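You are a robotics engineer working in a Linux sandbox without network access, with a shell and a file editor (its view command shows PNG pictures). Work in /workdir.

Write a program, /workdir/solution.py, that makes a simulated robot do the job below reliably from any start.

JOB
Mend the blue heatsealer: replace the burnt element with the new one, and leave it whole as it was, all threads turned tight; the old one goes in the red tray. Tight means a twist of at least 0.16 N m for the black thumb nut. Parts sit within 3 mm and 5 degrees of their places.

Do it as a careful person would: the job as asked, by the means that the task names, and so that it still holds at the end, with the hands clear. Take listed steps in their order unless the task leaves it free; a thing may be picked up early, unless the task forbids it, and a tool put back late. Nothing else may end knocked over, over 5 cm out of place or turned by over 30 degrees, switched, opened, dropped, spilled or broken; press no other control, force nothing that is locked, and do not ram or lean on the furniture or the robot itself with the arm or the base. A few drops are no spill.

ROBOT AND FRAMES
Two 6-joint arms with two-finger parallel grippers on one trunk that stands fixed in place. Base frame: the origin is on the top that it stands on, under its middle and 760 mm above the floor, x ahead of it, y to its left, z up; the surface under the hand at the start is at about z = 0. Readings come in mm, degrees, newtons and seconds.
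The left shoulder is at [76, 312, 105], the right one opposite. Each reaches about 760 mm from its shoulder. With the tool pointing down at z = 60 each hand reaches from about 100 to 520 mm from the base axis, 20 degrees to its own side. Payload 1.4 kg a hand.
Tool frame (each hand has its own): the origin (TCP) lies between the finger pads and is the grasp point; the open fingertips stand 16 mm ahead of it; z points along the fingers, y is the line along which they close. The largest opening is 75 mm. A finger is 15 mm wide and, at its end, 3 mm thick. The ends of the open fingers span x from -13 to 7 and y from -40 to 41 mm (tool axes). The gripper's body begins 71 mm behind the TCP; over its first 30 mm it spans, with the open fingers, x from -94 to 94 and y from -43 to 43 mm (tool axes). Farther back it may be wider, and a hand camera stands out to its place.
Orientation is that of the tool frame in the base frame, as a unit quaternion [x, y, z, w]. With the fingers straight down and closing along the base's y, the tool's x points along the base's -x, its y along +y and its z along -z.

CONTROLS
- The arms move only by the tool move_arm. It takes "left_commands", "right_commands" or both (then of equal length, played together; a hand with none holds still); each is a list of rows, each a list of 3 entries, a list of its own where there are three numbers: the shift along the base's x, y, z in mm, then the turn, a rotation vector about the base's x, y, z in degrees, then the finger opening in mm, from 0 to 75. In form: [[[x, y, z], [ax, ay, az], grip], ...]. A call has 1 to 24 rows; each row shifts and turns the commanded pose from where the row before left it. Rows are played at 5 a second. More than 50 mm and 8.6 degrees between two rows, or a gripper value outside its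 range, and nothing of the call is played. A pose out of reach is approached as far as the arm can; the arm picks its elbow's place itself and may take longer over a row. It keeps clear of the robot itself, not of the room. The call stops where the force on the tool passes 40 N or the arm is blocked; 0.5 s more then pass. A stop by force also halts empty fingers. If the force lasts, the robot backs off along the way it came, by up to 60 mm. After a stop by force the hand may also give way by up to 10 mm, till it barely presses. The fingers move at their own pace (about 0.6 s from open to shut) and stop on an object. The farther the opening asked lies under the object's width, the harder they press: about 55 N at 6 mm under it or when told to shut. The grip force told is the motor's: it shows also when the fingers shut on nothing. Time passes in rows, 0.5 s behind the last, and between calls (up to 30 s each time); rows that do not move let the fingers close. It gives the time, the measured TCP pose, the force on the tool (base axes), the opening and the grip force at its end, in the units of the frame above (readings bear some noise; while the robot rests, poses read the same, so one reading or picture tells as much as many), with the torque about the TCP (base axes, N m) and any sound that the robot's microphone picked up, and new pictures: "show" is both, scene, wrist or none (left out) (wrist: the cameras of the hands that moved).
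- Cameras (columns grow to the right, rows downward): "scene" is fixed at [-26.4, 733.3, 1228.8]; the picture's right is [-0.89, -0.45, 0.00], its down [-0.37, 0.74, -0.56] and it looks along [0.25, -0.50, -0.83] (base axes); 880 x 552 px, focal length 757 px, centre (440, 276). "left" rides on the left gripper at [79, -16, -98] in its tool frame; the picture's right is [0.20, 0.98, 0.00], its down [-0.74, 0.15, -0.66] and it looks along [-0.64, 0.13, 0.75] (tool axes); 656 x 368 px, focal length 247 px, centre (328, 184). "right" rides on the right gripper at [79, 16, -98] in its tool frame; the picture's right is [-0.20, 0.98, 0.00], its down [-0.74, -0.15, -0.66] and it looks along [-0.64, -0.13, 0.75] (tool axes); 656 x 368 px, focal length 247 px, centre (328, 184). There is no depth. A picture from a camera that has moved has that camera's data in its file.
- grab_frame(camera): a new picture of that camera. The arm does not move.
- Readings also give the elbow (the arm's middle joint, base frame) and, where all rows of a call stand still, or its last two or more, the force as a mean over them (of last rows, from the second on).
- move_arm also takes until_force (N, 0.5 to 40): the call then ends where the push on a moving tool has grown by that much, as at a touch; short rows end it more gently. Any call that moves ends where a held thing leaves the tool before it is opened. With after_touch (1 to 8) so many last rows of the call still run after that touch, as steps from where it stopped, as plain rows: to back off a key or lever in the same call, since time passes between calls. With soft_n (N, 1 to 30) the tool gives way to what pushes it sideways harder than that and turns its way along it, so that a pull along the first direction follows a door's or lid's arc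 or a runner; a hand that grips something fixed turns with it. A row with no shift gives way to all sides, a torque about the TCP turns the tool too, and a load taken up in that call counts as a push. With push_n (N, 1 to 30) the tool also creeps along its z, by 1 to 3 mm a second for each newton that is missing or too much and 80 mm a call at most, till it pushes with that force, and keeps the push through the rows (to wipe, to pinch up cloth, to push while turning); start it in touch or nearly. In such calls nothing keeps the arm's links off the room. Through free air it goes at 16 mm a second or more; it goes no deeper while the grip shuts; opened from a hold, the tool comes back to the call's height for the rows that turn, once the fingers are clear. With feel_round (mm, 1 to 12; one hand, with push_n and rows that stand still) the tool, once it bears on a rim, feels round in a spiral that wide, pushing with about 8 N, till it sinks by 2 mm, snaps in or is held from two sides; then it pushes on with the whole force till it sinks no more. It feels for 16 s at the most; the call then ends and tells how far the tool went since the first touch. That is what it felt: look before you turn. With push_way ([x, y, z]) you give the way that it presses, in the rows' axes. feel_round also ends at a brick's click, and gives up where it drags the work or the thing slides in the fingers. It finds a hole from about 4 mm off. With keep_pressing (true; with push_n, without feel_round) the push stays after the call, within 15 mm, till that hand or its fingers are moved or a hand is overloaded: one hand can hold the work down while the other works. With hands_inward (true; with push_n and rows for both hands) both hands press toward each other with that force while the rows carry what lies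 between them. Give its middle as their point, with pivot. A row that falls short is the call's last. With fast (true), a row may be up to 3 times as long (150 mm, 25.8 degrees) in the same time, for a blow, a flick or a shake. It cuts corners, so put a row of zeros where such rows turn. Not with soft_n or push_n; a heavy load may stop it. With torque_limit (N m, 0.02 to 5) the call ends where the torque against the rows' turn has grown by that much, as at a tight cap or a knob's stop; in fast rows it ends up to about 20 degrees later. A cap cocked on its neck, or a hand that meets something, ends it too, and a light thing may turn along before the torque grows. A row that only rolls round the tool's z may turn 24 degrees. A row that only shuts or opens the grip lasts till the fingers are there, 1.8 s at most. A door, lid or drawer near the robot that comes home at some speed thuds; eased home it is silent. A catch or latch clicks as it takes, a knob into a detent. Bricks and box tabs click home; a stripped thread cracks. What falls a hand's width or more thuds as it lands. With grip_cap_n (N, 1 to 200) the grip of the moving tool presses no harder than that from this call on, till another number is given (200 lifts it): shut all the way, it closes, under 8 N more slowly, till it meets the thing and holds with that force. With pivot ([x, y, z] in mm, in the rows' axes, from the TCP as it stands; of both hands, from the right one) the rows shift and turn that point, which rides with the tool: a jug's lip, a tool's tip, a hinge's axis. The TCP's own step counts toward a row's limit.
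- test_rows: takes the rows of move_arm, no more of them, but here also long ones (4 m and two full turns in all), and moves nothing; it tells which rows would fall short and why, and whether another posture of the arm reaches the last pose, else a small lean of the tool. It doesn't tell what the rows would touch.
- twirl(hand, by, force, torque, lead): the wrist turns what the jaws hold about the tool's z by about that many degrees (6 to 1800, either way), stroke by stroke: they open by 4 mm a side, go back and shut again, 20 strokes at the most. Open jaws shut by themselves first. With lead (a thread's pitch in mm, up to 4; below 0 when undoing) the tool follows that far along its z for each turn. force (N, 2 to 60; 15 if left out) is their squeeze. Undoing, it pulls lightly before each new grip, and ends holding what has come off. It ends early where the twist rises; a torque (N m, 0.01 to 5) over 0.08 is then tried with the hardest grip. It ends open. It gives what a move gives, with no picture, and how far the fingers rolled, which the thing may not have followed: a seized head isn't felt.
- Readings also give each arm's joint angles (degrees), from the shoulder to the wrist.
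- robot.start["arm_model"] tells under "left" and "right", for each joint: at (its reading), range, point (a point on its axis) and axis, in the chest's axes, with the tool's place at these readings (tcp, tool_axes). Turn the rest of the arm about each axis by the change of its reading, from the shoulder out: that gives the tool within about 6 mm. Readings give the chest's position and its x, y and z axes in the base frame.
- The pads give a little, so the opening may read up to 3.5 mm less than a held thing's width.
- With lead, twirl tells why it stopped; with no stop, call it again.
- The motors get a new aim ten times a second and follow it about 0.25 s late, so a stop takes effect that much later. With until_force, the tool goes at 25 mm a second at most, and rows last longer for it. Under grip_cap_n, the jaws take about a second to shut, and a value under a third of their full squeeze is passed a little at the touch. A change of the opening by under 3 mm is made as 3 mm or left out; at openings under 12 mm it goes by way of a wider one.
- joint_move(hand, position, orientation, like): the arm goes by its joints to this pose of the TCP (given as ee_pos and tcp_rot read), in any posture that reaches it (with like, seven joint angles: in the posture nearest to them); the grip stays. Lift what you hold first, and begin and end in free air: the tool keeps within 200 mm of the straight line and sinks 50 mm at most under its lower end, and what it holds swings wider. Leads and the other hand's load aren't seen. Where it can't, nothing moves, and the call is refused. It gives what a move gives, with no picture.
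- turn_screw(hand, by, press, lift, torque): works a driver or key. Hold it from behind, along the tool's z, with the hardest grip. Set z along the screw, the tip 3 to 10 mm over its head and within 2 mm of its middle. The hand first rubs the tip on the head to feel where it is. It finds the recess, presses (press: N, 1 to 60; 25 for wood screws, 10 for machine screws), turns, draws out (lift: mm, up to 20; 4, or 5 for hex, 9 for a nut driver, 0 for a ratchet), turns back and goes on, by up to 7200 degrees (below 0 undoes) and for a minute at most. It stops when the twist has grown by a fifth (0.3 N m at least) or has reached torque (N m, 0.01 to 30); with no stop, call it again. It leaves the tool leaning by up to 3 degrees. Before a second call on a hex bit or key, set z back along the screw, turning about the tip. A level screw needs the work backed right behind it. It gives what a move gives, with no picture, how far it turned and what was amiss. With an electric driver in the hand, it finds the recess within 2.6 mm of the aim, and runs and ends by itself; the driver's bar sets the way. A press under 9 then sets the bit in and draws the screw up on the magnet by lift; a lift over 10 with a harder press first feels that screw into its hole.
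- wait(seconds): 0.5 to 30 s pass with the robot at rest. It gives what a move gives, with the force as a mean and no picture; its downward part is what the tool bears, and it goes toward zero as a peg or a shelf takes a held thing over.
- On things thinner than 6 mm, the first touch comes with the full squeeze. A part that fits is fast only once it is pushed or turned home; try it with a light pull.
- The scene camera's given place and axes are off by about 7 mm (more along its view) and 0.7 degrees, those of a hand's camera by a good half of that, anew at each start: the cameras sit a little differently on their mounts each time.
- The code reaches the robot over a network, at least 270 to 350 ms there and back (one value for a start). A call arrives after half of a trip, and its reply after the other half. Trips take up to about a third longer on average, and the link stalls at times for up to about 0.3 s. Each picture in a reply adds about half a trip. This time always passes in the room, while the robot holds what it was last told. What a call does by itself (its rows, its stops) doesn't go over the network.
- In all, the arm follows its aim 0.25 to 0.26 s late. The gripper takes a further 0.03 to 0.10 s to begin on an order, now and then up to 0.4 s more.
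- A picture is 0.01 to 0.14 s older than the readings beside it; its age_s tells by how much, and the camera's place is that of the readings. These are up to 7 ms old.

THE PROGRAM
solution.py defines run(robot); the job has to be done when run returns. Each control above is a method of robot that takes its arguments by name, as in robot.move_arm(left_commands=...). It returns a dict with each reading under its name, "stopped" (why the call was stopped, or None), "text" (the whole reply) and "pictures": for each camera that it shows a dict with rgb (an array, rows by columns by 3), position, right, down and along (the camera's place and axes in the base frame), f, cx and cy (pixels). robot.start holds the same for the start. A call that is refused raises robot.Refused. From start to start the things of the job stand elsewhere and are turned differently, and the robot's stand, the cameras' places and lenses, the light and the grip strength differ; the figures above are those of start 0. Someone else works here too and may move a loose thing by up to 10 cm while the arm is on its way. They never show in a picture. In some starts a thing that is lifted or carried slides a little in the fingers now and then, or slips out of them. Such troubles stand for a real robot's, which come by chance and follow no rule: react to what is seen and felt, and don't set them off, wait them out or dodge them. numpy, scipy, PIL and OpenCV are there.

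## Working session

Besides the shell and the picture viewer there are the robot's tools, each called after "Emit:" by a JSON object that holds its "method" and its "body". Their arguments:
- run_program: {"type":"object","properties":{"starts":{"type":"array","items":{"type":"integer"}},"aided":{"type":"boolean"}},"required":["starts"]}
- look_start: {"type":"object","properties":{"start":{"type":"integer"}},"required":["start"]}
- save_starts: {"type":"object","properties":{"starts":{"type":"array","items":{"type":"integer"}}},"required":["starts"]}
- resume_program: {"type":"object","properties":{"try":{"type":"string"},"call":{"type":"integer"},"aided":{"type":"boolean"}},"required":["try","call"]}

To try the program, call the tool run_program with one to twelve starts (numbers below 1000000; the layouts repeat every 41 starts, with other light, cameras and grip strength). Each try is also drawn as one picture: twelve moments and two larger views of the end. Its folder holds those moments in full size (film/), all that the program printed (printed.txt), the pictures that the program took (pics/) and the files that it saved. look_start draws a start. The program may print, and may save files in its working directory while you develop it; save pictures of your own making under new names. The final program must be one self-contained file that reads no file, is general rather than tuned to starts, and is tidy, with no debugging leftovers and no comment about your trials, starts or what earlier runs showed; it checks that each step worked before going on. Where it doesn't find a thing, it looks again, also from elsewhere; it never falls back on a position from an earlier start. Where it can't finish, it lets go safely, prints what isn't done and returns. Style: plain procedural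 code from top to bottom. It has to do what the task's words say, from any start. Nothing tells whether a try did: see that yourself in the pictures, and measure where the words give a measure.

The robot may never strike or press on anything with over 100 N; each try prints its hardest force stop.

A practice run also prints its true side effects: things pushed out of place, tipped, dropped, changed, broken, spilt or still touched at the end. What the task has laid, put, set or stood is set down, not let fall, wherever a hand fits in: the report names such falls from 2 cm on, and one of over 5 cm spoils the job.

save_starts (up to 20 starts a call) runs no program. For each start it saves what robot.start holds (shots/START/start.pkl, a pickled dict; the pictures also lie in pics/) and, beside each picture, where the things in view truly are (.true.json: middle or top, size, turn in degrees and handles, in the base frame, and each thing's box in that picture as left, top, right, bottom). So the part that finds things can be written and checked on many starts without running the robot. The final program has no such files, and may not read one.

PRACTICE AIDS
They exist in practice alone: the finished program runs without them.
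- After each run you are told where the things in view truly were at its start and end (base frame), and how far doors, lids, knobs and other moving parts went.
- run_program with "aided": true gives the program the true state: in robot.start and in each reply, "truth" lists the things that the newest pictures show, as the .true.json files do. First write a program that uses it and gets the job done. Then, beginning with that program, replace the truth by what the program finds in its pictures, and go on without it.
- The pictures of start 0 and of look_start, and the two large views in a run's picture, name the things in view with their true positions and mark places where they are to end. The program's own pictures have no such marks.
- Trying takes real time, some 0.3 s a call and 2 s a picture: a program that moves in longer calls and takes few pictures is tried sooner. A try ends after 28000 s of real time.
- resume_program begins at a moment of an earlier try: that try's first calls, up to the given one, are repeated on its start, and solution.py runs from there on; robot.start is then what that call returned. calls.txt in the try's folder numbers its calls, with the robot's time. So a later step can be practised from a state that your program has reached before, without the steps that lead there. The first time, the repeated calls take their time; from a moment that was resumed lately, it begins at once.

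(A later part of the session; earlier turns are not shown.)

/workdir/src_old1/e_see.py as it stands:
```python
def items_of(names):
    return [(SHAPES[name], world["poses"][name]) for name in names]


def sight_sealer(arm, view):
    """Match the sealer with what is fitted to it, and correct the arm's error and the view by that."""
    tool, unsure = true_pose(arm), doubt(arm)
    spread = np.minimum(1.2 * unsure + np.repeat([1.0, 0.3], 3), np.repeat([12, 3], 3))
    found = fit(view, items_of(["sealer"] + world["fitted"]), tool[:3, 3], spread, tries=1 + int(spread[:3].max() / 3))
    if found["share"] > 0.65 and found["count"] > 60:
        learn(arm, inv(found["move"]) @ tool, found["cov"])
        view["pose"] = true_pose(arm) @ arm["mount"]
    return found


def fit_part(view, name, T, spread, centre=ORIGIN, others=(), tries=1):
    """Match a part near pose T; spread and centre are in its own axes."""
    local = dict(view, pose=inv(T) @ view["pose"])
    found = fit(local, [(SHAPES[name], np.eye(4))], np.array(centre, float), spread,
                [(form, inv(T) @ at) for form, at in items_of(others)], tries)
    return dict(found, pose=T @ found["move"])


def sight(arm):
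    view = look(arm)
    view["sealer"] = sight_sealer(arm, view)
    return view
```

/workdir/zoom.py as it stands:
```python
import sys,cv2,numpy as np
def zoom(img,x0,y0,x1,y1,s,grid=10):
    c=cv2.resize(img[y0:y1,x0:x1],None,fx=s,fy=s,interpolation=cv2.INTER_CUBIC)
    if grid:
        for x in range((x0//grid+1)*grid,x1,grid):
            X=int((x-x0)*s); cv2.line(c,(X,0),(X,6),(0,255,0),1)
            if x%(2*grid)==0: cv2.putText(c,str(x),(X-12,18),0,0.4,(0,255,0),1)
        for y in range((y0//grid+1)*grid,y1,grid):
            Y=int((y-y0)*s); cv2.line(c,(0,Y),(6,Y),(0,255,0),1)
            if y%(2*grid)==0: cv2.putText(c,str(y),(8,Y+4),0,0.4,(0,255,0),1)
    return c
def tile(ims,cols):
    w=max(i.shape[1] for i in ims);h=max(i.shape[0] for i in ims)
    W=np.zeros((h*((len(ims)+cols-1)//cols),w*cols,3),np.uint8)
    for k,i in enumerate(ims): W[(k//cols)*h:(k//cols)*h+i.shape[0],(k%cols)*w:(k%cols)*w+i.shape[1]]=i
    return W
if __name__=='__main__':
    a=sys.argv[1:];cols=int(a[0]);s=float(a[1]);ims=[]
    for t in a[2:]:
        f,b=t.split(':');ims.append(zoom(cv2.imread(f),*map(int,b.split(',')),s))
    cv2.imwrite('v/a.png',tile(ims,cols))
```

```bash
cd /workdir && cat src/e_see.py src/f_handle.py
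```

```text
# ---------------------------------------------------------------- seeing the things
# world["poses"] holds the things whose poses are known, world["near"] where each was last, and
# world["fitted"] the parts that sit on the sealer.

def note(name, T):
    world["poses"][name] = world["near"][name] = T


def forget(name):
    world["poses"].pop(name, None)
    if name in world["fitted"]:
        world["fitted"].remove(name)


def items(names):
    return [(SHAPES[name], world["poses"][name]) for name in names]


def all_but(*names):
    return [name for name in world["poses"] if name not in names]


def seat_of(name):
    return world["poses"]["sealer"] @ SEATS[name]


def place_sealer(T):
    """Note the sealer, standing level, with what is fitted to it."""
    T = flat(*T[:2, 3], 0, yaw_of(T))
    move = T @ inv(world["poses"].get("sealer", np.eye(4)))
    for name in world["fitted"]:
        note(name, move @ world["poses"].get(name, SEATS[name]))
    note("sealer", T)


def search_sealer(view, near, reach):
    """The sealer's pose as this view has it, or None."""
    parts = [(SHAPES[name], SEATS.get(name, np.eye(4))) for name in ["sealer"] + world["fitted"]]
    edges = np.concatenate([np.c_[apply(T, form["edges"][:, :3]), form["edges"][:, 3:]] for form, T in parts])
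    whole, hits = dict(SHAPES["sealer"], edges=edges, covers=parts), []
    guesses = scatter(view, near, reach, [0], (0, 180))
    for T in search(view, whole, guesses, np.array([1.5, 1, 0.5, 0.2, 0.15, 0.5])):
        found = fit(view, [(form, T @ at) for form, at in parts], T[:3, 3], [8, 8, 8, 2.5, 2.5, 2.5], tries=2)
        if found["share"] > 0.68 and found["count"] > 200:
            hits.append((found["score"], found["move"] @ T))
    return max(hits, key=lambda hit: hit[0])[1] if hits else None


def match_sealer(view, tool, spread):
    shown = ["sealer"] + world["fitted"]
    return fit(view, items(shown), tool[:3, 3], spread, items(all_but(*shown)), 1 + int(spread[:3].max() / 3))


def sight_sealer(arm, view):
    """Correct the arm's error, and the view, by the sealer. Tells whether it was seen."""
    tool, sealer = true_pose(arm), world["poses"]["sealer"]
    spread = np.minimum(1.2 * doubt(arm) + np.repeat([1.0, 0.3], 3), np.repeat([12, 3], 3))
    found = match_sealer(view, tool, spread)
    least = 50 if arm["seen"] else 200
    if found["share"] < 0.68 and in_picture(view, apply(sealer, grid((-100, 0, 100), [0], [DECK]))).sum() > 1:
        seen = search_sealer(view, sealer[:3, 3], 130)
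        if seen is None:
            return False
        if len(arm["seen"]) > 3 and np.linalg.norm(gap(seen, sealer)[:2]) > 8:
            place_sealer(seen)
        else:
            tool = sealer @ inv(seen) @ tool
        found = match_sealer(dict(view, pose=tool @ arm["mount"]), tool, np.minimum(spread, np.repeat([3, 1], 3)))
    if found["share"] < 0.68 or found["count"] < least:
        return False
    learn(arm, inv(found["move"]) @ tool, found["cov"])
    view["pose"] = true_pose(arm) @ arm["mount"]
    return True


def sight_held(arm, view):
    """Measure how the held part lies in the fingers, in which it can slide and swivel."""
    name, tool = arm["held"], true_pose(arm)
    T, centre = tool @ arm["hold"], inv(arm["hold"])[:3, 3]
    spread = np.array([2.5, 0.6, 2, 0.8, 2.5, 0.4])
    found = fit_part(view, name, T, spread, items(all_but(name)), centre)
    if found["share"] < 0.8:
        found = fit_part(view, name, T, spread * (4, 1, 3, 1, 4, 1), items(all_but(name)), centre, 3)
    if found["share"] > 0.6:
        arm["hold"] = inv(tool) @ found["pose"]
    note(name, tool @ arm["hold"])
    return found["share"] > 0.6


def sight(arm):
    view = look(arm)
    view["sealer"] = sight_sealer(arm, view)
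    view["held"] = arm["held"] and sight_held(arm, view)
    return view


def convincing(view, name, found, least):
    return (found["share"] > least and found["count"] > (20 if name in NUTS else 60)
            and tint_scores(view, SHAPES[name], found["pose"][None])[0] > 0.15)


def check_part(view, name, wide=1.0):
    """Measure a part near where it should be. Tells whether it is there."""
    spread = np.array([3, 3, 1.5, 1.5, 1.5, 1] if name in NUTS else [3, 3, 1.5, 1.5, 1, 1.5]) * wide
    if name == "tray":
        spread[2:5] = 1, 0.3, 0.3
    found = fit_part(view, name, world["poses"][name], spread, items(all_but(name)), tries=2)
    there = convincing(view, name, found, 0.62 if name in NUTS + ("tray",) else 0.72)
    if there:
        note(name, found["pose"])
    return there


def toppled(name, guesses):
    """The level guesses, put on a side, aslant or on top of something at random."""
    rng, count = np.random.default_rng(0), len(guesses)
    half = (SHAPES[name]["high"] - SHAPES[name]["low"]) / 2
    roll = rng.choice([0, 0, 90, 180] if name in NUTS else [0, 0, 90] if half[1] < 10 else [0], count)
    pitch = rng.uniform(0, 35, count) * (rng.random(count) < 0.5) * rng.random(count)
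    x, y, _ = apply(inv(world["poses"]["sealer"]), guesses[:, :3, 3]).T
    ground = DECK * ((np.abs(y) < 42) & (np.abs(x - 25) < 160)) + rng.uniform(0, 20, count) * (rng.random(count) < 0.6)
    lie = np.tile(np.eye(4), (count, 1, 1))
    lie[:, :3, :3] = Rotation.from_euler("xy", np.c_[roll, pitch], degrees=True).as_matrix()
    lie[:, 2, 3] = ground + np.abs(lie[:, 2, :3]) @ half - guesses[:, 2, 3]
    return guesses @ lie @ pose(-EZ * half[2])


def plausible(name, T):
    """Whether the part could rest there: on something, not in it, and not where it was sought in vain."""
    twins = [world["poses"][other][:3, 3] for other in all_but(name) if other.split()[-1] == name.split()[-1]]
    tried = [place for sought, place in world["refuted"] if sought == name and np.linalg.norm(place - T[:3, 3]) < 15]
    room = room_at(apply(T, SHAPES[name]["skin"]), [name, "leaflet"]).min()
    middle = room_at(apply(T, EZ[None] * SHAPES[name]["high"][2] / 2), [name, "leaflet"] + list(SEATS))[0]
    return (-9 < room < 9 and middle > -4 and len(tried) < 2
            and all(np.linalg.norm((twin - T[:3, 3])[:2]) > 15 for twin in twins))


def search_part(view, name, reach):
    """Search the view for a part around where it was last. Tells whether it was found."""
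    heights = [0, REST_TOP] if name == "new element" else [0, TRAY_FLOOR] if name == "burnt element" else [0]
    guesses = scatter(view, world["near"][name][:3, 3], reach, heights)
    ways = [(guesses, [1.5, 1, 0.1, 0.05, 0.03, 0.6], [5, 4, 1.5, 1, 0.7, 3], 0.05)]
    if name in world["fallen"]:
        pitch = 2 if name in NUTS else 0.5
        ways.append((toppled(name, guesses), [1.5, 1, 0.7, 1.5, pitch, 0.6], [5, 4, 5, 6, 2 + 2 * pitch, 3], 0))
    hits = []
    for guesses, slack, spread, bonus in ways:
        for T in search(view, SHAPES[name], guesses, np.array(slack)):
            found = fit_part(view, name, T, spread, items(all_but(name)), tries=2)
            if convincing(view, name, found, 0.66 if name == "tray" else 0.72) and plausible(name, found["pose"]):
                hits.append((found["score"] + bonus + 0.1 * np.log(found["count"]), found["pose"]))
    if hits:
        note(name, max(hits, key=lambda hit: hit[0])[1])
    return bool(hits)


def keep_track(view):
    """Follow the loose things in view that someone has moved."""
    for name in all_but("sealer", *world["fitted"], *[arm["held"] for arm in world["arms"].values()]):
        T = world["poses"][name]
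        if in_picture(view, apply(T, SHAPES[name]["skin"])).mean() > 0.6:
            if fit_part(view, name, T, [3, 3, 2, 1, 1, 1.5], items(all_but(name)))["share"] < 0.45:
                search_part(view, name, 130)


# ---------------------------------------------------------------- finding, taking and setting down

HOVER, GAPE, PINCH = 35.0, 16.0, 12.0
PARKING = {"frame": (95, 150), "cover": (10, 88), "burnt element": (-20, 110), "new element": (-20, 110),
           "end nut": (-190, 20), "hinge nut": (135, 85)}


def go_to_see(arm, point, turn=0):
    """Bring the camera to where it sees the point from afar. Tells whether it could."""
    for swerve, pitch, far in product((0, 20, -20), (20, 32, 8, -5), (280, 230, 340)):
        T = hand_pose(ORIGIN, bearing(arm, point) + turn + swerve, pitch)
        T[:3, 3] = point - apply(T @ arm["mount"], far * unit(np.array([0, -0.38, 1])))
        if usable(arm, [T], 75, least=(40, 35)):
            travel(arm, T, grip=arm["grip"] if arm["held"] else 75)
            return True
    return False


def find(arm, name):
    """Look for a thing where it was last, from several sides, and then all over the table."""
    near = world["near"][name][:3, 3] * (1, 1, 0)
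    spots = sorted(grid((220, 340, 460), range(-420, 421, 120), [0]), key=lambda spot: np.linalg.norm(spot - near))
    for point, turn, reach_ in [(near, turn, 170) for turn in (0, 50, -50)] + [(spot, 0, 500) for spot in spots]:
        if go_to_see(arm, point, turn):
            if search_part(sight(arm), name, reach_):
                return
        if reach_ > 170 and name in SEATS:
            world["fallen"].add(name)
    raise Trouble("the %s is nowhere to be seen" % name)


def resting_pose(name):
    T = world["poses"][name]
    return level(T) if tilt_of(T) < (12 if name in NUTS else 2.5) else T


def grip_choices(arm, name):
    """Pairs of a turn that leaves the part looking the same and the tool's pose on it, the best first."""
    _, height, along = GRIPS[name]
    T = world["poses"][name]
    ahead = bearing(arm, T[:3, 3]) - yaw_of(T)
    if name in NUTS:
        return [(flat(0, 0, 0, ahead + turn), hand_pose(EZ * height, 0, pitch))
                for pitch in (10, 22, -5) for turn in sorted(range(-100, 101, 20), key=abs)]
    return [(flat(0, 0, 0, turn), hand_pose((x, 0, height), 0, pitch)) for x in (along, -25, 0, -60, 30)
            for pitch in (20, 10, 30, 0) for turn in sorted((0, 180), key=lambda turn: abs(wrap(turn - ahead)))]


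def can_grip(arm, name, tool):
    return usable(arm, [tool, raised(tool, HOVER)], GRIPS[name][0] + GAPE, [name] + ["rest"] * (name == "new element"))


def choose_grip(arm, name, goal):
    """The tool's pose on the part; if it can be, one that also serves at the goal."""
    T = resting_pose(name)
    if tilt_of(T) > 50:
        raise Trouble("the %s has toppled over" % name)
    for goals in ([] if goal is None else [[goal]]) + [[]]:
        for turn, grip in grip_choices(arm, name):
            if all(can_grip(arm, name, at @ grip) for at in [T @ turn] + goals):
                note(name, world["poses"][name] @ turn)
                return grip
    raise Trouble("the %s hand cannot get at the %s" % (arm["hand"], name))


def confirm(view, name):
    """Measure the part in a close view; where it is gone, search the view for it."""
    if check_part(view, name) or check_part(view, name, 3):
        return True
    world["refuted"].append((name, world["poses"][name][:3, 3]))
    forget(name)
    search_part(view, name, 130)
    return False


def approach(arm, name, goal=None):
    """Bring the open hand over the part and measure it. Gives the tool's pose on the part."""
    for _ in range(6):
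        if name not in world["poses"]:
            find(arm, name)
        grip = choose_grip(arm, name, goal)
        before = resting_pose(name)
        travel(arm, raised(before @ grip, HOVER), grip=GRIPS[name][0] + GAPE)
        if confirm(sight(arm), name) and np.abs(gap(resting_pose(name), before)).max() < 5:
            world["refuted"].clear()
            return grip
    raise Trouble("the %s cannot be made out" % name)


def take(arm, name, grip):
    """Take the part that the hand hovers over, and lift it a little."""
    width = GRIPS[name][0]
    go(arm, raised(resting_pose(name) @ grip, 13))
    if not confirm(sight(arm), name):
        raise Trouble("the %s is not where it was" % name)
    tool = resting_pose(name) @ grip
    go(arm, raised(tool, 1), pace=5)
    settle(arm, tool, 0.8, 0.9, apply(inv(grip), [[-60, 0, 0], [60, 0, 0]] if name not in NUTS else [ORIGIN]), 10)
    set_grip(arm, max(width - PINCH, 0))
    if not width - 4 < arm["opening"] < width + 3:
        raise Trouble("the fingers missed the %s" % name)
    hold(arm, name, inv(grip))
    go(arm, raised(tool, 21 if seated(name) else 8), pace=4, free=False)
    sight(arm)


def hold(arm, name, lie):
    if name in world["fitted"]:
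        world["fitted"].remove(name)
    world["fallen"].discard(name)
    arm.update(held=name, hold=lie)


def release(arm):
    """Open the fingers, rise, and see that the part lies where it was let go."""
    name, arm["held"] = arm["held"], None
    set_grip(arm, GRIPS[name][0] + GAPE)
    go(arm, raised(true_pose(arm), HOVER), pace=12)
    if not confirm(sight(arm), name):
        raise Trouble("the %s did not stay where it was put" % name)


def free_round(name, T):
    return room_at(apply(T, SHAPES[name]["skin"]), [name, "table"]).min()


def parking_place(arm):
    """A free place on the table for the held part, from which it can be taken again."""
    name, sealer = arm["held"], world["poses"]["sealer"]
    wish = np.array([*PARKING[name], 0])
    for shift in sorted(grid(range(-300, 301, 15), range(-90, 151, 10), [0]), key=np.linalg.norm):
        T = sealer @ pose(wish + shift)
        turns = [bearing(arm, T[:3, 3]) - yaw_of(T) + turn for turn in (0, -30, 30, -60, 60)] if name in NUTS else [0]
        if free_round(name, T) > 20:
            for goal in (T @ flat(0, 0, 0, turn) for turn in turns):
                if usable(arm, [raised(goal, up) @ inv(arm["hold"]) for up in (0, HOVER)], GRIPS[name][0] + GAPE, least=(-2, 11)):
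                    return goal
    raise Trouble("there is no free place for the %s" % name)


def place_in_tray(arm):
    for x, turn in product((0, 12, -12), (0, 180)):
        goal = level(world["poses"]["tray"]) @ flat(x, 0, 0, turn)
        goal[2, 3] = TRAY_FLOOR
        if usable(arm, [raised(goal, up) @ inv(arm["hold"]) for up in (0, HOVER)], 12 + GAPE, ["leaflet"]):
            return goal
    raise Trouble("the tray is out of reach")


def set_down(arm, choose_place):
    """Carry the held part to its place, see that the place is still there and free, and set it down."""
    goal = choose_place(arm)
    for _ in range(4):
        carry(arm, goal)
        view = sight(arm)
        if choose_place is place_in_tray and not check_part(view, "tray") and not search_part(view, "tray", 150):
            forget("tray")
            raise Trouble("the tray is not where it was")
        keep_track(view)
        last, goal = goal, choose_place(arm)
        if np.abs(gap(goal, last)).max() < 8:
            go(arm, raised(goal, 4) @ inv(arm["hold"]), pace=6)
            go(arm, raised(goal, -3) @ inv(arm["hold"]), pace=3, free=False)
            return release(arm)
    raise Trouble("the place for the %s keeps changing" % arm["held"])


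# ---------------------------------------------------------------- fitting a part
# A long part goes on with its near end first. For each part: how far its ends are from its middle,
# the height over its seat at which it meets its pins or studs, and the height at which it rests.

ENTRIES = {"new element": (PIN_X, 12.0, 0.0), "burnt element": (PIN_X, 12.0, 0.0), "cover": (84.0, 7.5, 0.0),
           "frame": (STUD_X, 15.5, 0.0), "end nut": (1.0, 12.5, 4.8), "hinge nut": (1.0, 12.5, 4.8)}


def ends_off(name, T):
    """How far the near and the far end of a part at pose T are from their seats."""
    ends = np.outer((-1, 1), EX) * ENTRIES[name][0]
    local = apply(inv(seat_of(name)) @ T, ends)
    return local[np.argsort(local[:, 0])] - ends


def seated(name):
    """Whether the part is at its seat; a nut may be anywhere up its stud."""
    T = world["poses"][name]
    off = np.abs(ends_off(name, T))
    if name in NUTS:
        return np.linalg.norm(off.mean(0)[:2]) < 3 and off[:, 2].mean() < 8 and tilt_of(T) < 12
    return off[:, :2].max() < 2.3 and off[:, 2].max() < 2 and tilt_of(T) < 4


def over_seat(name, seat, near, far):
    """The pose with the part's ends at these offsets from their seats."""
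    near, far = np.array(near, float), np.array(far, float)
    slope = np.degrees((far - near) / (2 * ENTRIES[name][0])) * (name not in NUTS)
    return seat @ pose((near + far) / 2, rot((0, -slope[2], slope[1])))


def creep(arm, T, within, rounds):
    """Bring the held part to pose T, minding its ends."""
    ends = apply(arm["hold"], np.outer((-1, 1), EX) * ENTRIES[arm["held"]][0])
    return settle(arm, T @ inv(arm["hold"]), within, 0.9, ends, rounds)


def sink(arm, seat, start, end):
    """Lower the held part's ends from one pair of heights to another, feeling about where one catches."""
    name = arm["held"]

    def down():
        return (ends_off(name, true_pose(arm) @ arm["hold"])[:, 2] < np.add(end, 2.2)).all()

    for near, far in np.linspace(start, end, 2 + int(np.subtract(start, end).max() / 2.5))[1:]:
        creep(arm, over_seat(name, seat, EZ * near, EZ * far), 0.9, 3)
    sight(arm)
    for size, angle in product((1.2, 2.2), (90, 270, 0, 180)):
        if down():
            break
        shift = size * rot(EZ * angle)[:, 0]
        creep(arm, over_seat(name, seat, shift * (start[0] > end[0]) + EZ * (end[0] - 1), shift + EZ * (end[1] - 1)), 0.5, 3)
        if down():
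            sight(arm)
    return down()


def ease_in(arm, seat):
    """Put the held part on its pins or studs and lower it until it rests."""
    name = arm["held"]
    _, entry, bottom = ENTRIES[name]
    lean = 0 if name in NUTS else 7
    stages = [(entry + 1.5, entry + 1.5 + lean), (entry - 5.5, entry - 5.5 + lean), (entry - 5.5, entry - 5.5), (bottom, bottom)]
    for _ in range(4):
        go(arm, over_seat(name, seat, EZ * (entry + 6), EZ * (entry + 6 + lean)) @ inv(arm["hold"]), pace=5, free=False)
        for within in (1.0, 0.45):
            sight(arm)
            creep(arm, over_seat(name, seat, EZ * stages[0][0], EZ * stages[0][1]), within, 14)
        if all(sink(arm, seat, start, end) for start, end in zip(stages, stages[1:]) if start != end):
            return
    raise Trouble("the %s does not go on" % name)
```

```bash
cd /workdir && cat src/g_nut.py src/h_job.py dev.py main.py build.sh
```

```text
# ---------------------------------------------------------------- turning the nuts

NUT_PITCH, NUT_OPEN, NUT_SHUT = 10.0, 34.0, 14.0
THREAD_LEAD, THREAD_TURNS, TIGHT_READING = 0.8, 6.0, 0.34


def nut_hand(base, heading):
    """The hand's pose round a nut whose underside is at base."""
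    return hand_pose(base + EZ * GRIPS["end nut"][1], heading, NUT_PITCH)


def stroke_span(arm, base):
    """The widest span of headings through which the hand can turn a nut, up to half a turn."""
    headings = bearing(arm, base) + np.arange(-110, 111, 10)
    spans, run = [], []
    for heading in headings:
        roomy = usable(arm, [raised(nut_hand(base, heading), up) for up in (0, 22)], NUT_OPEN, SEATS, (3, 11))
        run = run + [heading] if roomy else []
        spans += [(run[-19:][0], heading)] if run else []
    low, high = max(spans, key=lambda span: span[1] - span[0] - abs(sum(span) / 2 - headings[11]) / 100, default=(0, 0))
    if high - low < 40:
        raise Trouble("the %s hand has no room to turn the nut" % arm["hand"])
    return low, high


def swing(arm, base, start, end, grip, step=20.0, **options):
    """Set the grip, then swing the hand about the nut's axis from one heading to the other."""
    headings = np.linspace(start, end, int(np.ceil(abs(end - start) / step)) + 1)[1:]
    if step > 8:
        headings = np.r_[headings[:-1], end - np.sign(end - start) * min(5, abs(end - start) / 2), end]
    stops = [arm["q"]] + [reach(arm, nut_hand(base, heading)) for heading in headings]
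    commands = [arm["command"]] * int(grip != arm["grip"]) + lead(arm, stops, arm["command"], 100, 25)
    return send(arm, commands, grip, fast=step > 8, **options)


def go_round_nut(arm, name, clockwise):
    """Bring the open fingers round a nut on its stud, ready for a stroke. Gives the span of the strokes."""
    base = seat_of(name)[:3, 3]
    low, high = stroke_span(arm, base)
    headings = [(low + high) / 2] + ([low, high] if clockwise else [high, low])
    above = base + 27 * EZ
    travel(arm, nut_hand(above + 15 * EZ, headings[0]), grip=NUT_OPEN)
    if not confirm(sight(arm), name) or not seated(name):
        raise Trouble("the %s is not on its stud" % name)
    for start, end in zip(headings, headings[1:]):
        swing(arm, above, start, end, NUT_OPEN, 12)
        sight(arm)
    go(arm, nut_hand(base + EZ * THREAD_LEAD * world["turns"].get(name, 0), headings[-1]), pace=12)
    sight(arm)
    if name in world["fitted"]:
        world["fitted"].remove(name)
    return low, high


def grip_nut(arm, name, base, heading):
    settle(arm, nut_hand(base, heading), 1.6, 1.5)
    note(name, flat(*base))


def check_nut_grip(arm, name):
    if abs(arm["opening"] - GRIPS[name][0]) > 3:
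        raise Trouble("the fingers lost the %s" % name)


def undo_nut(arm, name):
    """Unscrew a nut until a light pull lifts it, and hold it above its stud."""
    low, high = go_round_nut(arm, name, clockwise=False)
    for _ in range(int(10 * 360 / (high - low))):
        turns = world["turns"].get(name, 0)
        base = seat_of(name)[:3, 3] + EZ * THREAD_LEAD * min(turns, THREAD_TURNS)
        grip_nut(arm, name, base, low)
        swing(arm, base, low, high, NUT_SHUT)
        check_nut_grip(arm, name)
        world["turns"][name] = turns = turns + (high - low) / 360
        if turns > THREAD_TURNS:
            before = true_pose(arm)[2, 3]
            go(arm, raised(nut_hand(base, high), 6.5), free=False)
            if true_pose(arm)[2, 3] > before + 3:
                world["turns"][name] = THREAD_TURNS
                hold(arm, name, inv(nut_hand(ORIGIN, 0)))
                go(arm, raised(nut_hand(base, high), 18), pace=8)
                return sight(arm)
            go(arm, nut_hand(base, high), free=False)
        swing(arm, base + 1.5 * EZ, high, low, NUT_OPEN)
    raise Trouble("the %s does not come off" % name)


def do_up_nut(arm, name):
    """Screw a nut down in long strokes until it resists, then in short steps until it is tight."""
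    low, high = go_round_nut(arm, name, clockwise=True)
    seat, heading, turned, careful, torques = seat_of(name)[:3, 3], high, 0.0, 0, [0.0]
    while np.mean(torques[-2:]) < TIGHT_READING:
        if turned > THREAD_TURNS + 3:
            raise Trouble("the %s does not get tight" % name)
        turns = world["turns"][name]
        base = seat + EZ * THREAD_LEAD * turns
        if heading < low + 4:
            swing(arm, base + 1.5 * EZ, heading, high, NUT_OPEN)
            heading, torques = high, [0.0]
        if arm["grip"] == NUT_OPEN:
            grip_nut(arm, name, base, heading)
        base = base - EZ * (3 if turned < 1.5 else 1)
        if careful:
            end = heading - 4
            swing(arm, base, heading, end, NUT_SHUT, 4)
            torques.append(abs(arm["torque"][2]))
            careful = max(careful - 1, int(torques[-1] > 0.13))
        elif swing(arm, base, heading, low, NUT_SHUT, 20 if turns > 1 else 8, torque_limit=0.2)["stopped"]:
            end, careful = heading + wrap(yaw_of(true_pose(arm)) + 180 - heading), 8
        else:
            end = low
        check_nut_grip(arm, name)
        turned, world["turns"][name] = turned + (heading - end) / 360, max(turns - (heading - end) / 360, 0)
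        heading = end
    swing(arm, seat, heading, heading + 3, NUT_SHUT, 4)
    set_grip(arm, NUT_OPEN)
    go(arm, nut_hand(seat + 27 * EZ, heading + 3), pace=12)
    view = sight(arm)
    note(name, flat(*seat + 2 * EZ))
    if not check_part(view, name, 1.5) or abs(world["poses"][name][2, 3] - seat[2]) > 2.2:
        raise Trouble("the %s has stuck before it was down" % name)
    note(name, flat(*seat))
    world["fitted"].append(name)
    return np.mean(torques[-2:])


# ---------------------------------------------------------------- the job

def get_bearings(arm):
    """Find how the camera sits on the hand, and learn the arm's error from several views of the sealer."""
    if not arm["seen"]:
        mount, share = fit_mount(arm["hand"], world["robot"].start["pictures"][arm["hand"]], world["robot"].start[arm["hand"] + "_opening"])
        arm["mount"] = mount if share > 0.5 else arm["mount"]
    views = []
    for turn, x in ((0, -40), (-35, 0), (35, -60), (0, 60), (-60, -100), (60, 0)):
        side = 1 if arm["hand"] == "right" else -1
        if len(views) < 3 and go_to_see(arm, apply(world["poses"]["sealer"], [side * x, 0, DECK]), side * turn):
            views += [view for view in [sight(arm)] if view["sealer"]]
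    if len(views) < 2:
        raise Trouble("the %s hand does not see the sealer" % arm["hand"])
    return views


def find_sealer(arm):
    picture = world["robot"].start["pictures"]["scene"]
    axes = Rotation.from_matrix(np.array([picture["right"], picture["down"], picture["along"]]).T)
    middle = np.array([380.0, 0, 0])
    T = search_sealer(make_view(picture, pose(picture["position"], axes.as_matrix())), middle, 280)
    for heading in (35, 55, 15, 75):
        if T is None:
            go(arm, raised(true_pose(arm), 190 - true_pose(arm)[2, 3]))
            go(arm, hand_pose((260, -200, 210), heading, 22))
            T = search_sealer(look(arm), middle, 280)
    if T is None:
        raise Trouble("the sealer is nowhere to be seen")
    place_sealer(T)


def survey(arm, _):
    if "sealer" not in world["poses"]:
        find_sealer(arm)
    views = get_bearings(arm)
    for name in ("new element", "tray"):
        world["near"].setdefault(name, world["poses"]["sealer"] @ flat(-180, 80))
        if name not in world["poses"] and not any(search_part(view, name, 400) for view in views):
            find(arm, name)
    T = world["poses"]["new element"]
    if T[2, 3] > REST_TOP / 2:
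        world["fixtures"].append(("rest", flat(*T[:2, 3], 0, yaw_of(T)), box(100, 13, 0, REST_TOP)))


def lift_off(arm, name):
    """Take a part from the sealer, or from wherever it has got to."""
    if name in NUTS and name in world["poses"] and seated(name):
        return undo_nut(arm, name)
    grip = approach(arm, name)
    if name in NUTS and seated(name):
        return undo_nut(arm, name)
    take(arm, name, grip)


def take_off(arm, name):
    if not arm["seen"]:
        get_bearings(arm)
    if name not in world["poses"]:
        approach(arm, name)
    T = world["poses"][name]
    if T[2, 3] > 4 or tilt_of(T) > 5 or free_round(name, T) < 15:
        lift_off(arm, name)
        set_down(arm, parking_place)


def in_tray(name):
    ends = apply(inv(world["poses"]["tray"]) @ world["poses"][name], SHAPES[name]["skin"])
    return (np.abs(ends[:, :2]) < (122, 39)).all() and ends[:, 2].max() < 22


def discard(arm, name):
    if "tray" not in world["poses"]:
        find(arm, "tray")
    lift_off(arm, name)
    set_down(arm, place_in_tray)
    if not in_tray(name):
        raise Trouble("the %s is not in the tray" % name)


def put_on(arm, name):
    seat = seat_of(name)
    if name in NUTS:
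        seat = flat(*seat[:3, 3], np.mean(stroke_span(arm, seat[:3, 3])))
    grip = approach(arm, name, seat)
    if not seated(name):
        take(arm, name, grip)
        if not can_grip(arm, name, seat @ inv(arm["hold"])):
            raise Trouble("the %s has to be gripped anew" % name)
        carry(arm, raised(seat, ENTRIES[name][1] + 6))
        ease_in(arm, seat)
        release(arm)
        if not seated(name):
            raise Trouble("the %s does not sit right" % name)
    if name not in NUTS:
        T = world["poses"][name]
        note(name, flat(*T[:2, 3], seat[2, 3], yaw_of(T)))
        world["fitted"].append(name)


def screw_on(arm, name):
    if world["turns"][name] < THREAD_TURNS:
        take_off(arm, name)
    put_on(arm, name)
    print("the %s is tight at a reading of %.2f N m" % (name, do_up_nut(arm, name)))


def withdraw(arm):
    """Set down what the hand holds, open it and lift it clear."""
    if arm["held"]:
        set_down(arm, parking_place)
    elif room_at(true_pose(arm)[None, :3, 3])[0] < 45:
        set_grip(arm, max(min(arm["opening"] + 10, 75), arm["grip"]))
        go(arm, raised(true_pose(arm), 30), pace=12)


def rest(arm, _=None):
    heading = 55 if arm["hand"] == "left" else -25
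    travel(arm, hand_pose(arm["foot"] * (1, 1, 0) + rot(EZ * heading) @ (260, 0, 150), heading, 10))


def persist(step, arm, name):
    """Do a step, and begin it anew when it goes wrong. Tells whether it was done."""
    for _ in range(6):
        try:
            if world["busy"] not in (None, arm["hand"]):
                rest(world["arms"][world["busy"]])
            world["busy"] = arm["hand"]
            step(arm, name)
            return True
        except (Trouble, world["robot"].Refused) as trouble:
            print("trouble:", trouble)
        try:
            withdraw(arm)
        except (Trouble, world["robot"].Refused) as trouble:
            print("trouble:", trouble)
    return False


STEPS = (("find the sealer, the new element and the tray", survey, "right", None),
         ("take the end nut off", take_off, "right", "end nut"),
         ("take the hinge nut off", take_off, "left", "hinge nut"),
         ("take the frame off", take_off, "right", "frame"),
         ("take the cover off", take_off, "right", "cover"),
         ("put the burnt element in the tray", discard, "right", "burnt element"),
         ("fit the new element", put_on, "right", "new element"),
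         ("fit the cover", put_on, "right", "cover"),
         ("fit the frame", put_on, "right", "frame"),
         ("screw the end nut on", screw_on, "right", "end nut"),
         ("screw the hinge nut on", screw_on, "left", "hinge nut"),
         ("take the hands away", rest, "left", None))


def run(robot):
    set_up(robot)
    for index, (_, step, hand, name) in enumerate(STEPS):
        if not persist(step, world["arms"][hand], name):
            print("not done:", "; ".join(words for words, *_ in STEPS[index:]))
            return
    print("the sealer is mended")


# ======== development only
import pickle, time, os, traceback
np.set_printoptions(suppress=True, precision=2, linewidth=170)
DEV={'n':0,'calls':0,'last':{'time':0},'log':open('log.txt','w',buffering=1),'truth':{}}
_print=print
def LOG(*a): _print('[%d|%.0f]'%(DEV['calls'],DEV['last'].get('time',0)),*a,file=DEV['log'])
def print(*a): LOG('##',*a);_print('[%d]'%DEV['calls'],*a)
TN={'frame':'clamp frame','cover':'brown element cover','burnt element':'burnt element','new element':'element','end nut':'black thumb nut','hinge nut':'black thumb nut','tray':'red tray','sealer':'blue heatsealer'}
def xt(name): return [(t['centre'],t['yaw'],t.get('tilt')) for t in DEV['last'].get('truth',[]) if t['name']==TN[name]]
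def rel(T): g=inv(world['poses']['sealer'])@T;return '(%.1f %.1f %.1f|%.1f %.1f %.1f)'%(*g[:3,3],*Rotation.from_matrix(g[:3,:3]).as_euler('xyz',degrees=True))
_look=look
def look(arm):
    v=_look(arm);DEV['n']+=1;v['n']=DEV['n']
    os.makedirs('looks',exist_ok=True)
    pickle.dump(dict(png=cv2.imencode('.png',v['rgb'])[1],pose=v['pose'],f=v['f'],hand=arm['hand'],mount=arm['mount'],opening=arm['opening'],q=arm['q'],play=arm['play'],read=chain(arm,arm['q'])[0],
       poses=dict(world['poses']),near=dict(world['near']),fixtures=list(world['fixtures']),fallen=set(world['fallen']),fitted=list(world['fitted']),held=arm['held'],hold=arm['hold'],call=DEV['calls'],truth=DEV['last'].get('truth')),open('looks/%03d.pkl'%v['n'],'wb'))
    for t in DEV['last'].get('truth',[]):
        if t['name'] in('red tray','blue heatsealer','element'):
            o=DEV['truth'].get(t['name'])
            if o is not None and np.abs(np.subtract(o,t['centre'])).max()>1.5 and arm['held']!='new element': LOG('   TRUTH moved',t['name'],o,t['centre'],t['yaw'])
            DEV['truth'][t['name']]=t['centre']
    return v
class Counter:
    def __init__(s,robot): s.r=robot;s.start=robot.start;s.Refused=robot.Refused
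    def __getattr__(s,k):
        f=getattr(s.r,k)
        def g(*a,**kw):
            DEV['calls']+=1;r=f(*a,**kw);DEV['last']=r
            x=[l for l in r['text'].split('\n') if not l.startswith(('left_','right_','time:','chest ','left joints','right joints')) and l.strip() and 'pictur' not in l]
            if x and k=='move_arm': LOG('   <%s>'%(' | '.join(x)[:300]))
            return r
        return g
def checkpoint(name):
    LOG('== checkpoint',name,'call',DEV['calls'],'look',DEV['n'])
    pickle.dump(({k:v for k,v in world.items() if k!='robot'},{k:DEV[k] for k in('n','calls')}),open('ck_%s.pkl'%name,'wb'))
def restore(robot,fn):
    w,d=pickle.load(open(fn,'rb'));world.clear();world.update(w,robot=robot);DEV.update(d)
def wrapf(name,after,before=None):
    f=globals()[name]
    def g(*a,**k):
        c=DEV['calls'];t=time.process_time();b=before(*a,**k) if before else None
        r=f(*a,**k);m=after(r,b,*a,**k)
        if m: LOG(m+(' {%d calls}'%(DEV['calls']-c) if DEV['calls']>c else '')+(' {%.0fs cpu}'%(time.process_time()-t) if time.process_time()-t>3 else ''))
        return r
    globals()[name]=g
wrapf('match_sealer',lambda r,b,view,tool,spread:'  look %d sealer sp %.1f %s %.2f n%d'%(view.get('n',0),spread[:3].max(),r['twist'].round(1),r['share'],r['count']))
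wrapf('search_sealer',lambda r,b,*a:'  search_sealer %s'%(None if r is None else (r[:3,3].round(),round(yaw_of(r),1)),))
wrapf('fit_part',lambda r,b,*a,**k:DEV.update(fp=r))
def fp(): return '%.2f n%d'%(DEV['fp']['share'],DEV['fp']['count'])
wrapf('sight_held',lambda r,b,arm,view:'    held %s %s %s slid %s %s'%(arm['held'],fp(),rel(world['poses'][arm['held']]),gap(inv(b)@arm['hold'],np.eye(4)).round(1),xt(arm['held'])),lambda arm,view:arm['hold'])
wrapf('check_part',lambda r,b,view,name,*a:'    check %s %s %s %s %s'%(name,r,fp(),rel(DEV['fp']['pose']),xt(name)))
wrapf('search_part',lambda r,b,view,name,*a:'    SEARCH %s %s %s'%(name,rel(world['poses'][name]) if r else None,xt(name)))
wrapf('plan',lambda r,b,arm,goal:'  plan %d'%len(r) if len(r)>1 else None)
wrapf('carry',lambda r,b,arm,goal:'  carried to %s at %s'%(rel(goal),rel(true_pose(arm)@arm['hold'])))
wrapf('choose_grip',lambda r,b,arm,name,goal:'  grip %s x %.0f pitch %.0f at %s'%(name,r[0,3],180-tilt_of(r),rel(world['poses'][name])))
wrapf('take',lambda r,b,arm,name,grip:'  took %s opening %.1f'%(name,arm['opening']))
wrapf('creep',lambda r,b,arm,T,*a:'      creep %s want %s got %s F %s'%(r,ends_off(arm['held'],T).round(1).ravel(),ends_off(arm['held'],true_pose(arm)@arm['hold']).round(1).ravel(),arm['force']))
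wrapf('sink',lambda r,b,arm,seat,s,e:'  sink %s %s'%(e,r))
wrapf('stroke_span',lambda r,b,*a:'  span %.0f %.0f'%r)
wrapf('swing',lambda r,b,arm,base,s,e,grip,*a,**k:'      swing %.0f>%.0f %s %s F %s M %.2f o %.1f'%(s,e,'shut' if grip<20 else 'open',gap(true_pose(arm),nut_hand(base,e))[[0,1,2,5]].round(1),arm['force'],arm['torque'][2],arm['opening']))
_persist=persist
def persist(step,arm,name):
    i=[k for k,s in enumerate(STEPS) if s[1] is step and s[3]==name][0]
    checkpoint(str(i));LOG('=====',STEPS[i][0]);return _persist(step,arm,name)
_run=run
def run(robot):
    robot=Counter(robot)
    try:
        if RESUME:
            restore(robot,'/workdir/runs/%s/ck_%d.pkl'%RESUME)
        else: set_up(robot)
        for index,(_,step,hand,name) in enumerate(STEPS):
            if index<(RESUME[1] if RESUME else 0) or index>LAST: continue
            if not persist(step,world['arms'][hand],name): print('NOT DONE',index);break
        else: print('ALL DONE')
        checkpoint('end')
    except Exception: print(traceback.format_exc())
RESUME=None;LAST=99
cat src/*.py dev.py main.py > solution.py
```

```bash
cd /workdir && sh build.sh && python -c "import ast;ast.parse(open('solution.py').read())" && cat lib.py vl.py
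```

```text
import glob,pickle,json,os,sys
for _f in sorted(glob.glob('/workdir/src/*.py')): exec(compile(open(_f).read(),_f,'exec'))
np.set_printoptions(suppress=True, precision=2, linewidth=170)
from zoom import zoom,tile
def start(n): return pickle.load(open('/workdir/shots/%d/start.pkl'%n,'rb'))
def true_things(n): return json.load(open(glob.glob('/workdir/shots/%d/pics/*scene.true.json'%n)[0]))['things']
def sealer_of(n):
    c=[t for t in true_things(n) if t['name']=='blue heatsealer'][0]['centre'];return flat(c[0]+6,c[1]-116,0,90)
def cam_pose(p): return pose(p['position'],Rotation.from_matrix(np.array([p['right'],p['down'],p['along']]).T).as_matrix())
def load_look(fn):
    d=pickle.load(open(fn,'rb'));rgb=cv2.imdecode(d['png'],1)
    v=make_view(dict(rgb=rgb,f=d['f'],cx=328,cy=184),d['pose']);v['mask']=finger_mask(d['hand'],v,d['mount'],d['opening']);v['d']=d
    return v
def wire(img,view,T,lo,hi,s=1,col=(0,255,0),off=(0,0)):
    import itertools
    C=np.array(list(itertools.product(*zip(lo,hi))),float)
    for i in range(8):
        for j in range(i):
            if bin(i^j).count('1')==1:
                P=apply(T,np.linspace(C[i],C[j],12));ok=(P-view['pose'][:3,3])@view['pose'][:3,2]>10
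                u=((project(view,P[ok])+.5-off)*s*8).astype(np.int32)
                if len(u)>1: cv2.polylines(img,[u],False,col,1,cv2.LINE_AA,3)
def dots(img,view,items,others=(),s=1,off=(0,0)):
    for k,it in enumerate(items):
        P,n,_=visible_edges(view,[it],[i for i in items if i is not it]+list(others))
        for p in project(view,P): cv2.circle(img,tuple(((p+.5-off)*s).astype(int)),1,[(0,255,0),(0,0,255),(255,255,0),(255,0,255)][k%4],-1)
def big(view,s,box=None):
    im=view['rgb'][...,::-1]
    if box: im=im[box[1]:box[3],box[0]:box[2]]
    return cv2.resize(im,None,fx=s,fy=s,interpolation=cv2.INTER_CUBIC)
ALL=['sealer','burnt element','cover','frame','end nut','hinge nut']
def items_at(S,names=ALL): return [(SHAPES[n],S@SEATS.get(n,np.eye(4))) for n in names]
from lib import *
import sys
# usage: vl.py run cols scale n1 n2 ...
run=sys.argv[1];cols=int(sys.argv[2]);s=float(sys.argv[3]);ims=[]
for n in sys.argv[4:]:
    v=load_look(glob.glob('runs/%s*'%run)[0]+'/looks/%03d.pkl'%int(n));im=big(v,s).copy();cv2.putText(im,n,(5,20),0,.7,(0,255,0),2);ims.append(im)
cv2.imwrite('v/a.png',tile(ims,cols))
```

Emit:
{"method": "run_program", "body": {"starts": [0,4], "aided": true}}

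```text
start 0: the program ran to its end; ended at 939 s after 498 calls; force stops 0; side effects: none; picture: runs/014_start0/film.png
truly, at the start (base frame, mm): element middle [260.0, -130.0, 18.0], turned -90.0 degrees; brown element cover middle [400.0, 38.0, 65.0], turned -90.0 degrees; clamp frame middle [400.0, 38.0, 68.0], turned -90.0 degrees; black thumb nut middle [400.0, 152.0, 73.0], turned -90.0 degrees; black thumb nut middle [400.0, -76.0, 73.0], turned -90.0 degrees; burnt element middle [400.0, 38.0, 64.0], turned -90.0 degrees; scrap tray top [440.0, -270.0, 4.0], turned 0.0 degrees; red tray middle [440.0, -270.0, 11.0], turned 0.0 degrees; blue heatsealer middle [394.0, 154.0, 167.0], turned -90.0 degrees; filled white mailer middle [427.0, 841.0, 23.0], turned 90.0 degrees
truly, at the end (base frame, mm): element middle [257.0, -130.0, 18.0], turned -83.0 degrees; brown element cover middle [183.0, 51.0, 5.0], turned -90.0 degrees; clamp frame middle [251.0, 135.0, 6.0], turned -90.0 degrees; black thumb nut middle [313.0, 173.0, 8.0], turned -124.0 degrees; black thumb nut middle [252.0, 22.0, 11.0], turned 56.0 degrees; burnt element middle [437.0, -272.0, 8.0], turned 180.0 degrees; scrap tray top [440.0, -271.0, 4.0], turned 0.0 degrees; red tray middle [440.0, -271.0, 11.0], turned 0.0 degrees; blue heatsealer middle [394.0, 153.0, 167.0], turned -90.0 degrees; filled white mailer middle [427.0, 841.0, 23.0], turned 90.0 degrees
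[138] trouble: there is no free way for the end nut
[138] trouble: there is no free way for the end nut
[148] trouble: the right hand cannot get at the end nut
[155] trouble: the end nut did not stay where it was put
[165] trouble: the right hand cannot get at the end nut
[498] trouble: the new element has toppled over
[498] trouble: the new element has toppled over
[498] trouble: the new element has toppled over
[498] trouble: the new element has toppled over
[498] trouble: the new element has toppled over
[498] trouble: the new element has toppled over
[498] NOT DONE 6

start 4: the program ran to its end; ended at 227 s after 106 calls; force stops 0; side effects: none; picture: runs/014_start4/film.png
truly, at the start (base frame, mm): element middle [260.0, -80.0, 18.0], turned -90.0 degrees; brown element cover middle [400.0, 88.0, 65.0], turned -90.0 degrees; clamp frame middle [400.0, 88.0, 68.0], turned -90.0 degrees; black thumb nut middle [400.0, 202.0, 73.0], turned -90.0 degrees; black thumb nut middle [400.0, -26.0, 73.0], turned -90.0 degrees; burnt element middle [400.0, 88.0, 64.0], turned -90.0 degrees; scrap tray top [440.0, -220.0, 4.0], turned 0.0 degrees; blue heatsealer middle [394.0, 204.0, 167.0], turned -90.0 degrees; red tray middle [440.0, -220.0, 11.0], turned 0.0 degrees; leaflet middle [732.0, 31.0, 133.0], turned -102.0 degrees
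truly, at the end (base frame, mm): element middle [260.0, -80.0, 18.0], turned -90.0 degrees; brown element cover middle [400.0, 88.0, 65.0], turned -90.0 degrees; clamp frame middle [400.0, 88.0, 68.0], turned -90.0 degrees; black thumb nut middle [400.0, 202.0, 73.0], turned -90.0 degrees; black thumb nut middle [381.0, -101.0, 8.0], turned -157.0 degrees; burnt element middle [400.0, 88.0, 64.0], turned -90.0 degrees; scrap tray top [440.0, -220.0, 4.0], turned 0.0 degrees; blue heatsealer middle [394.0, 203.0, 167.0], turned -90.0 degrees; red tray middle [440.0, -220.0, 11.0], turned 0.0 degrees; leaflet middle [732.0, 31.0, 133.0], turned -102.0 degrees
[106] trouble: the left hand has no room to turn the nut
[106] trouble: the left hand has no room to turn the nut
[106] trouble: the left hand has no room to turn the nut
[106] trouble: the left hand has no room to turn the nut
[106] trouble: the left hand has no room to turn the nut
[106] trouble: the left hand has no room to turn the nut
[106] NOT DONE 2
```

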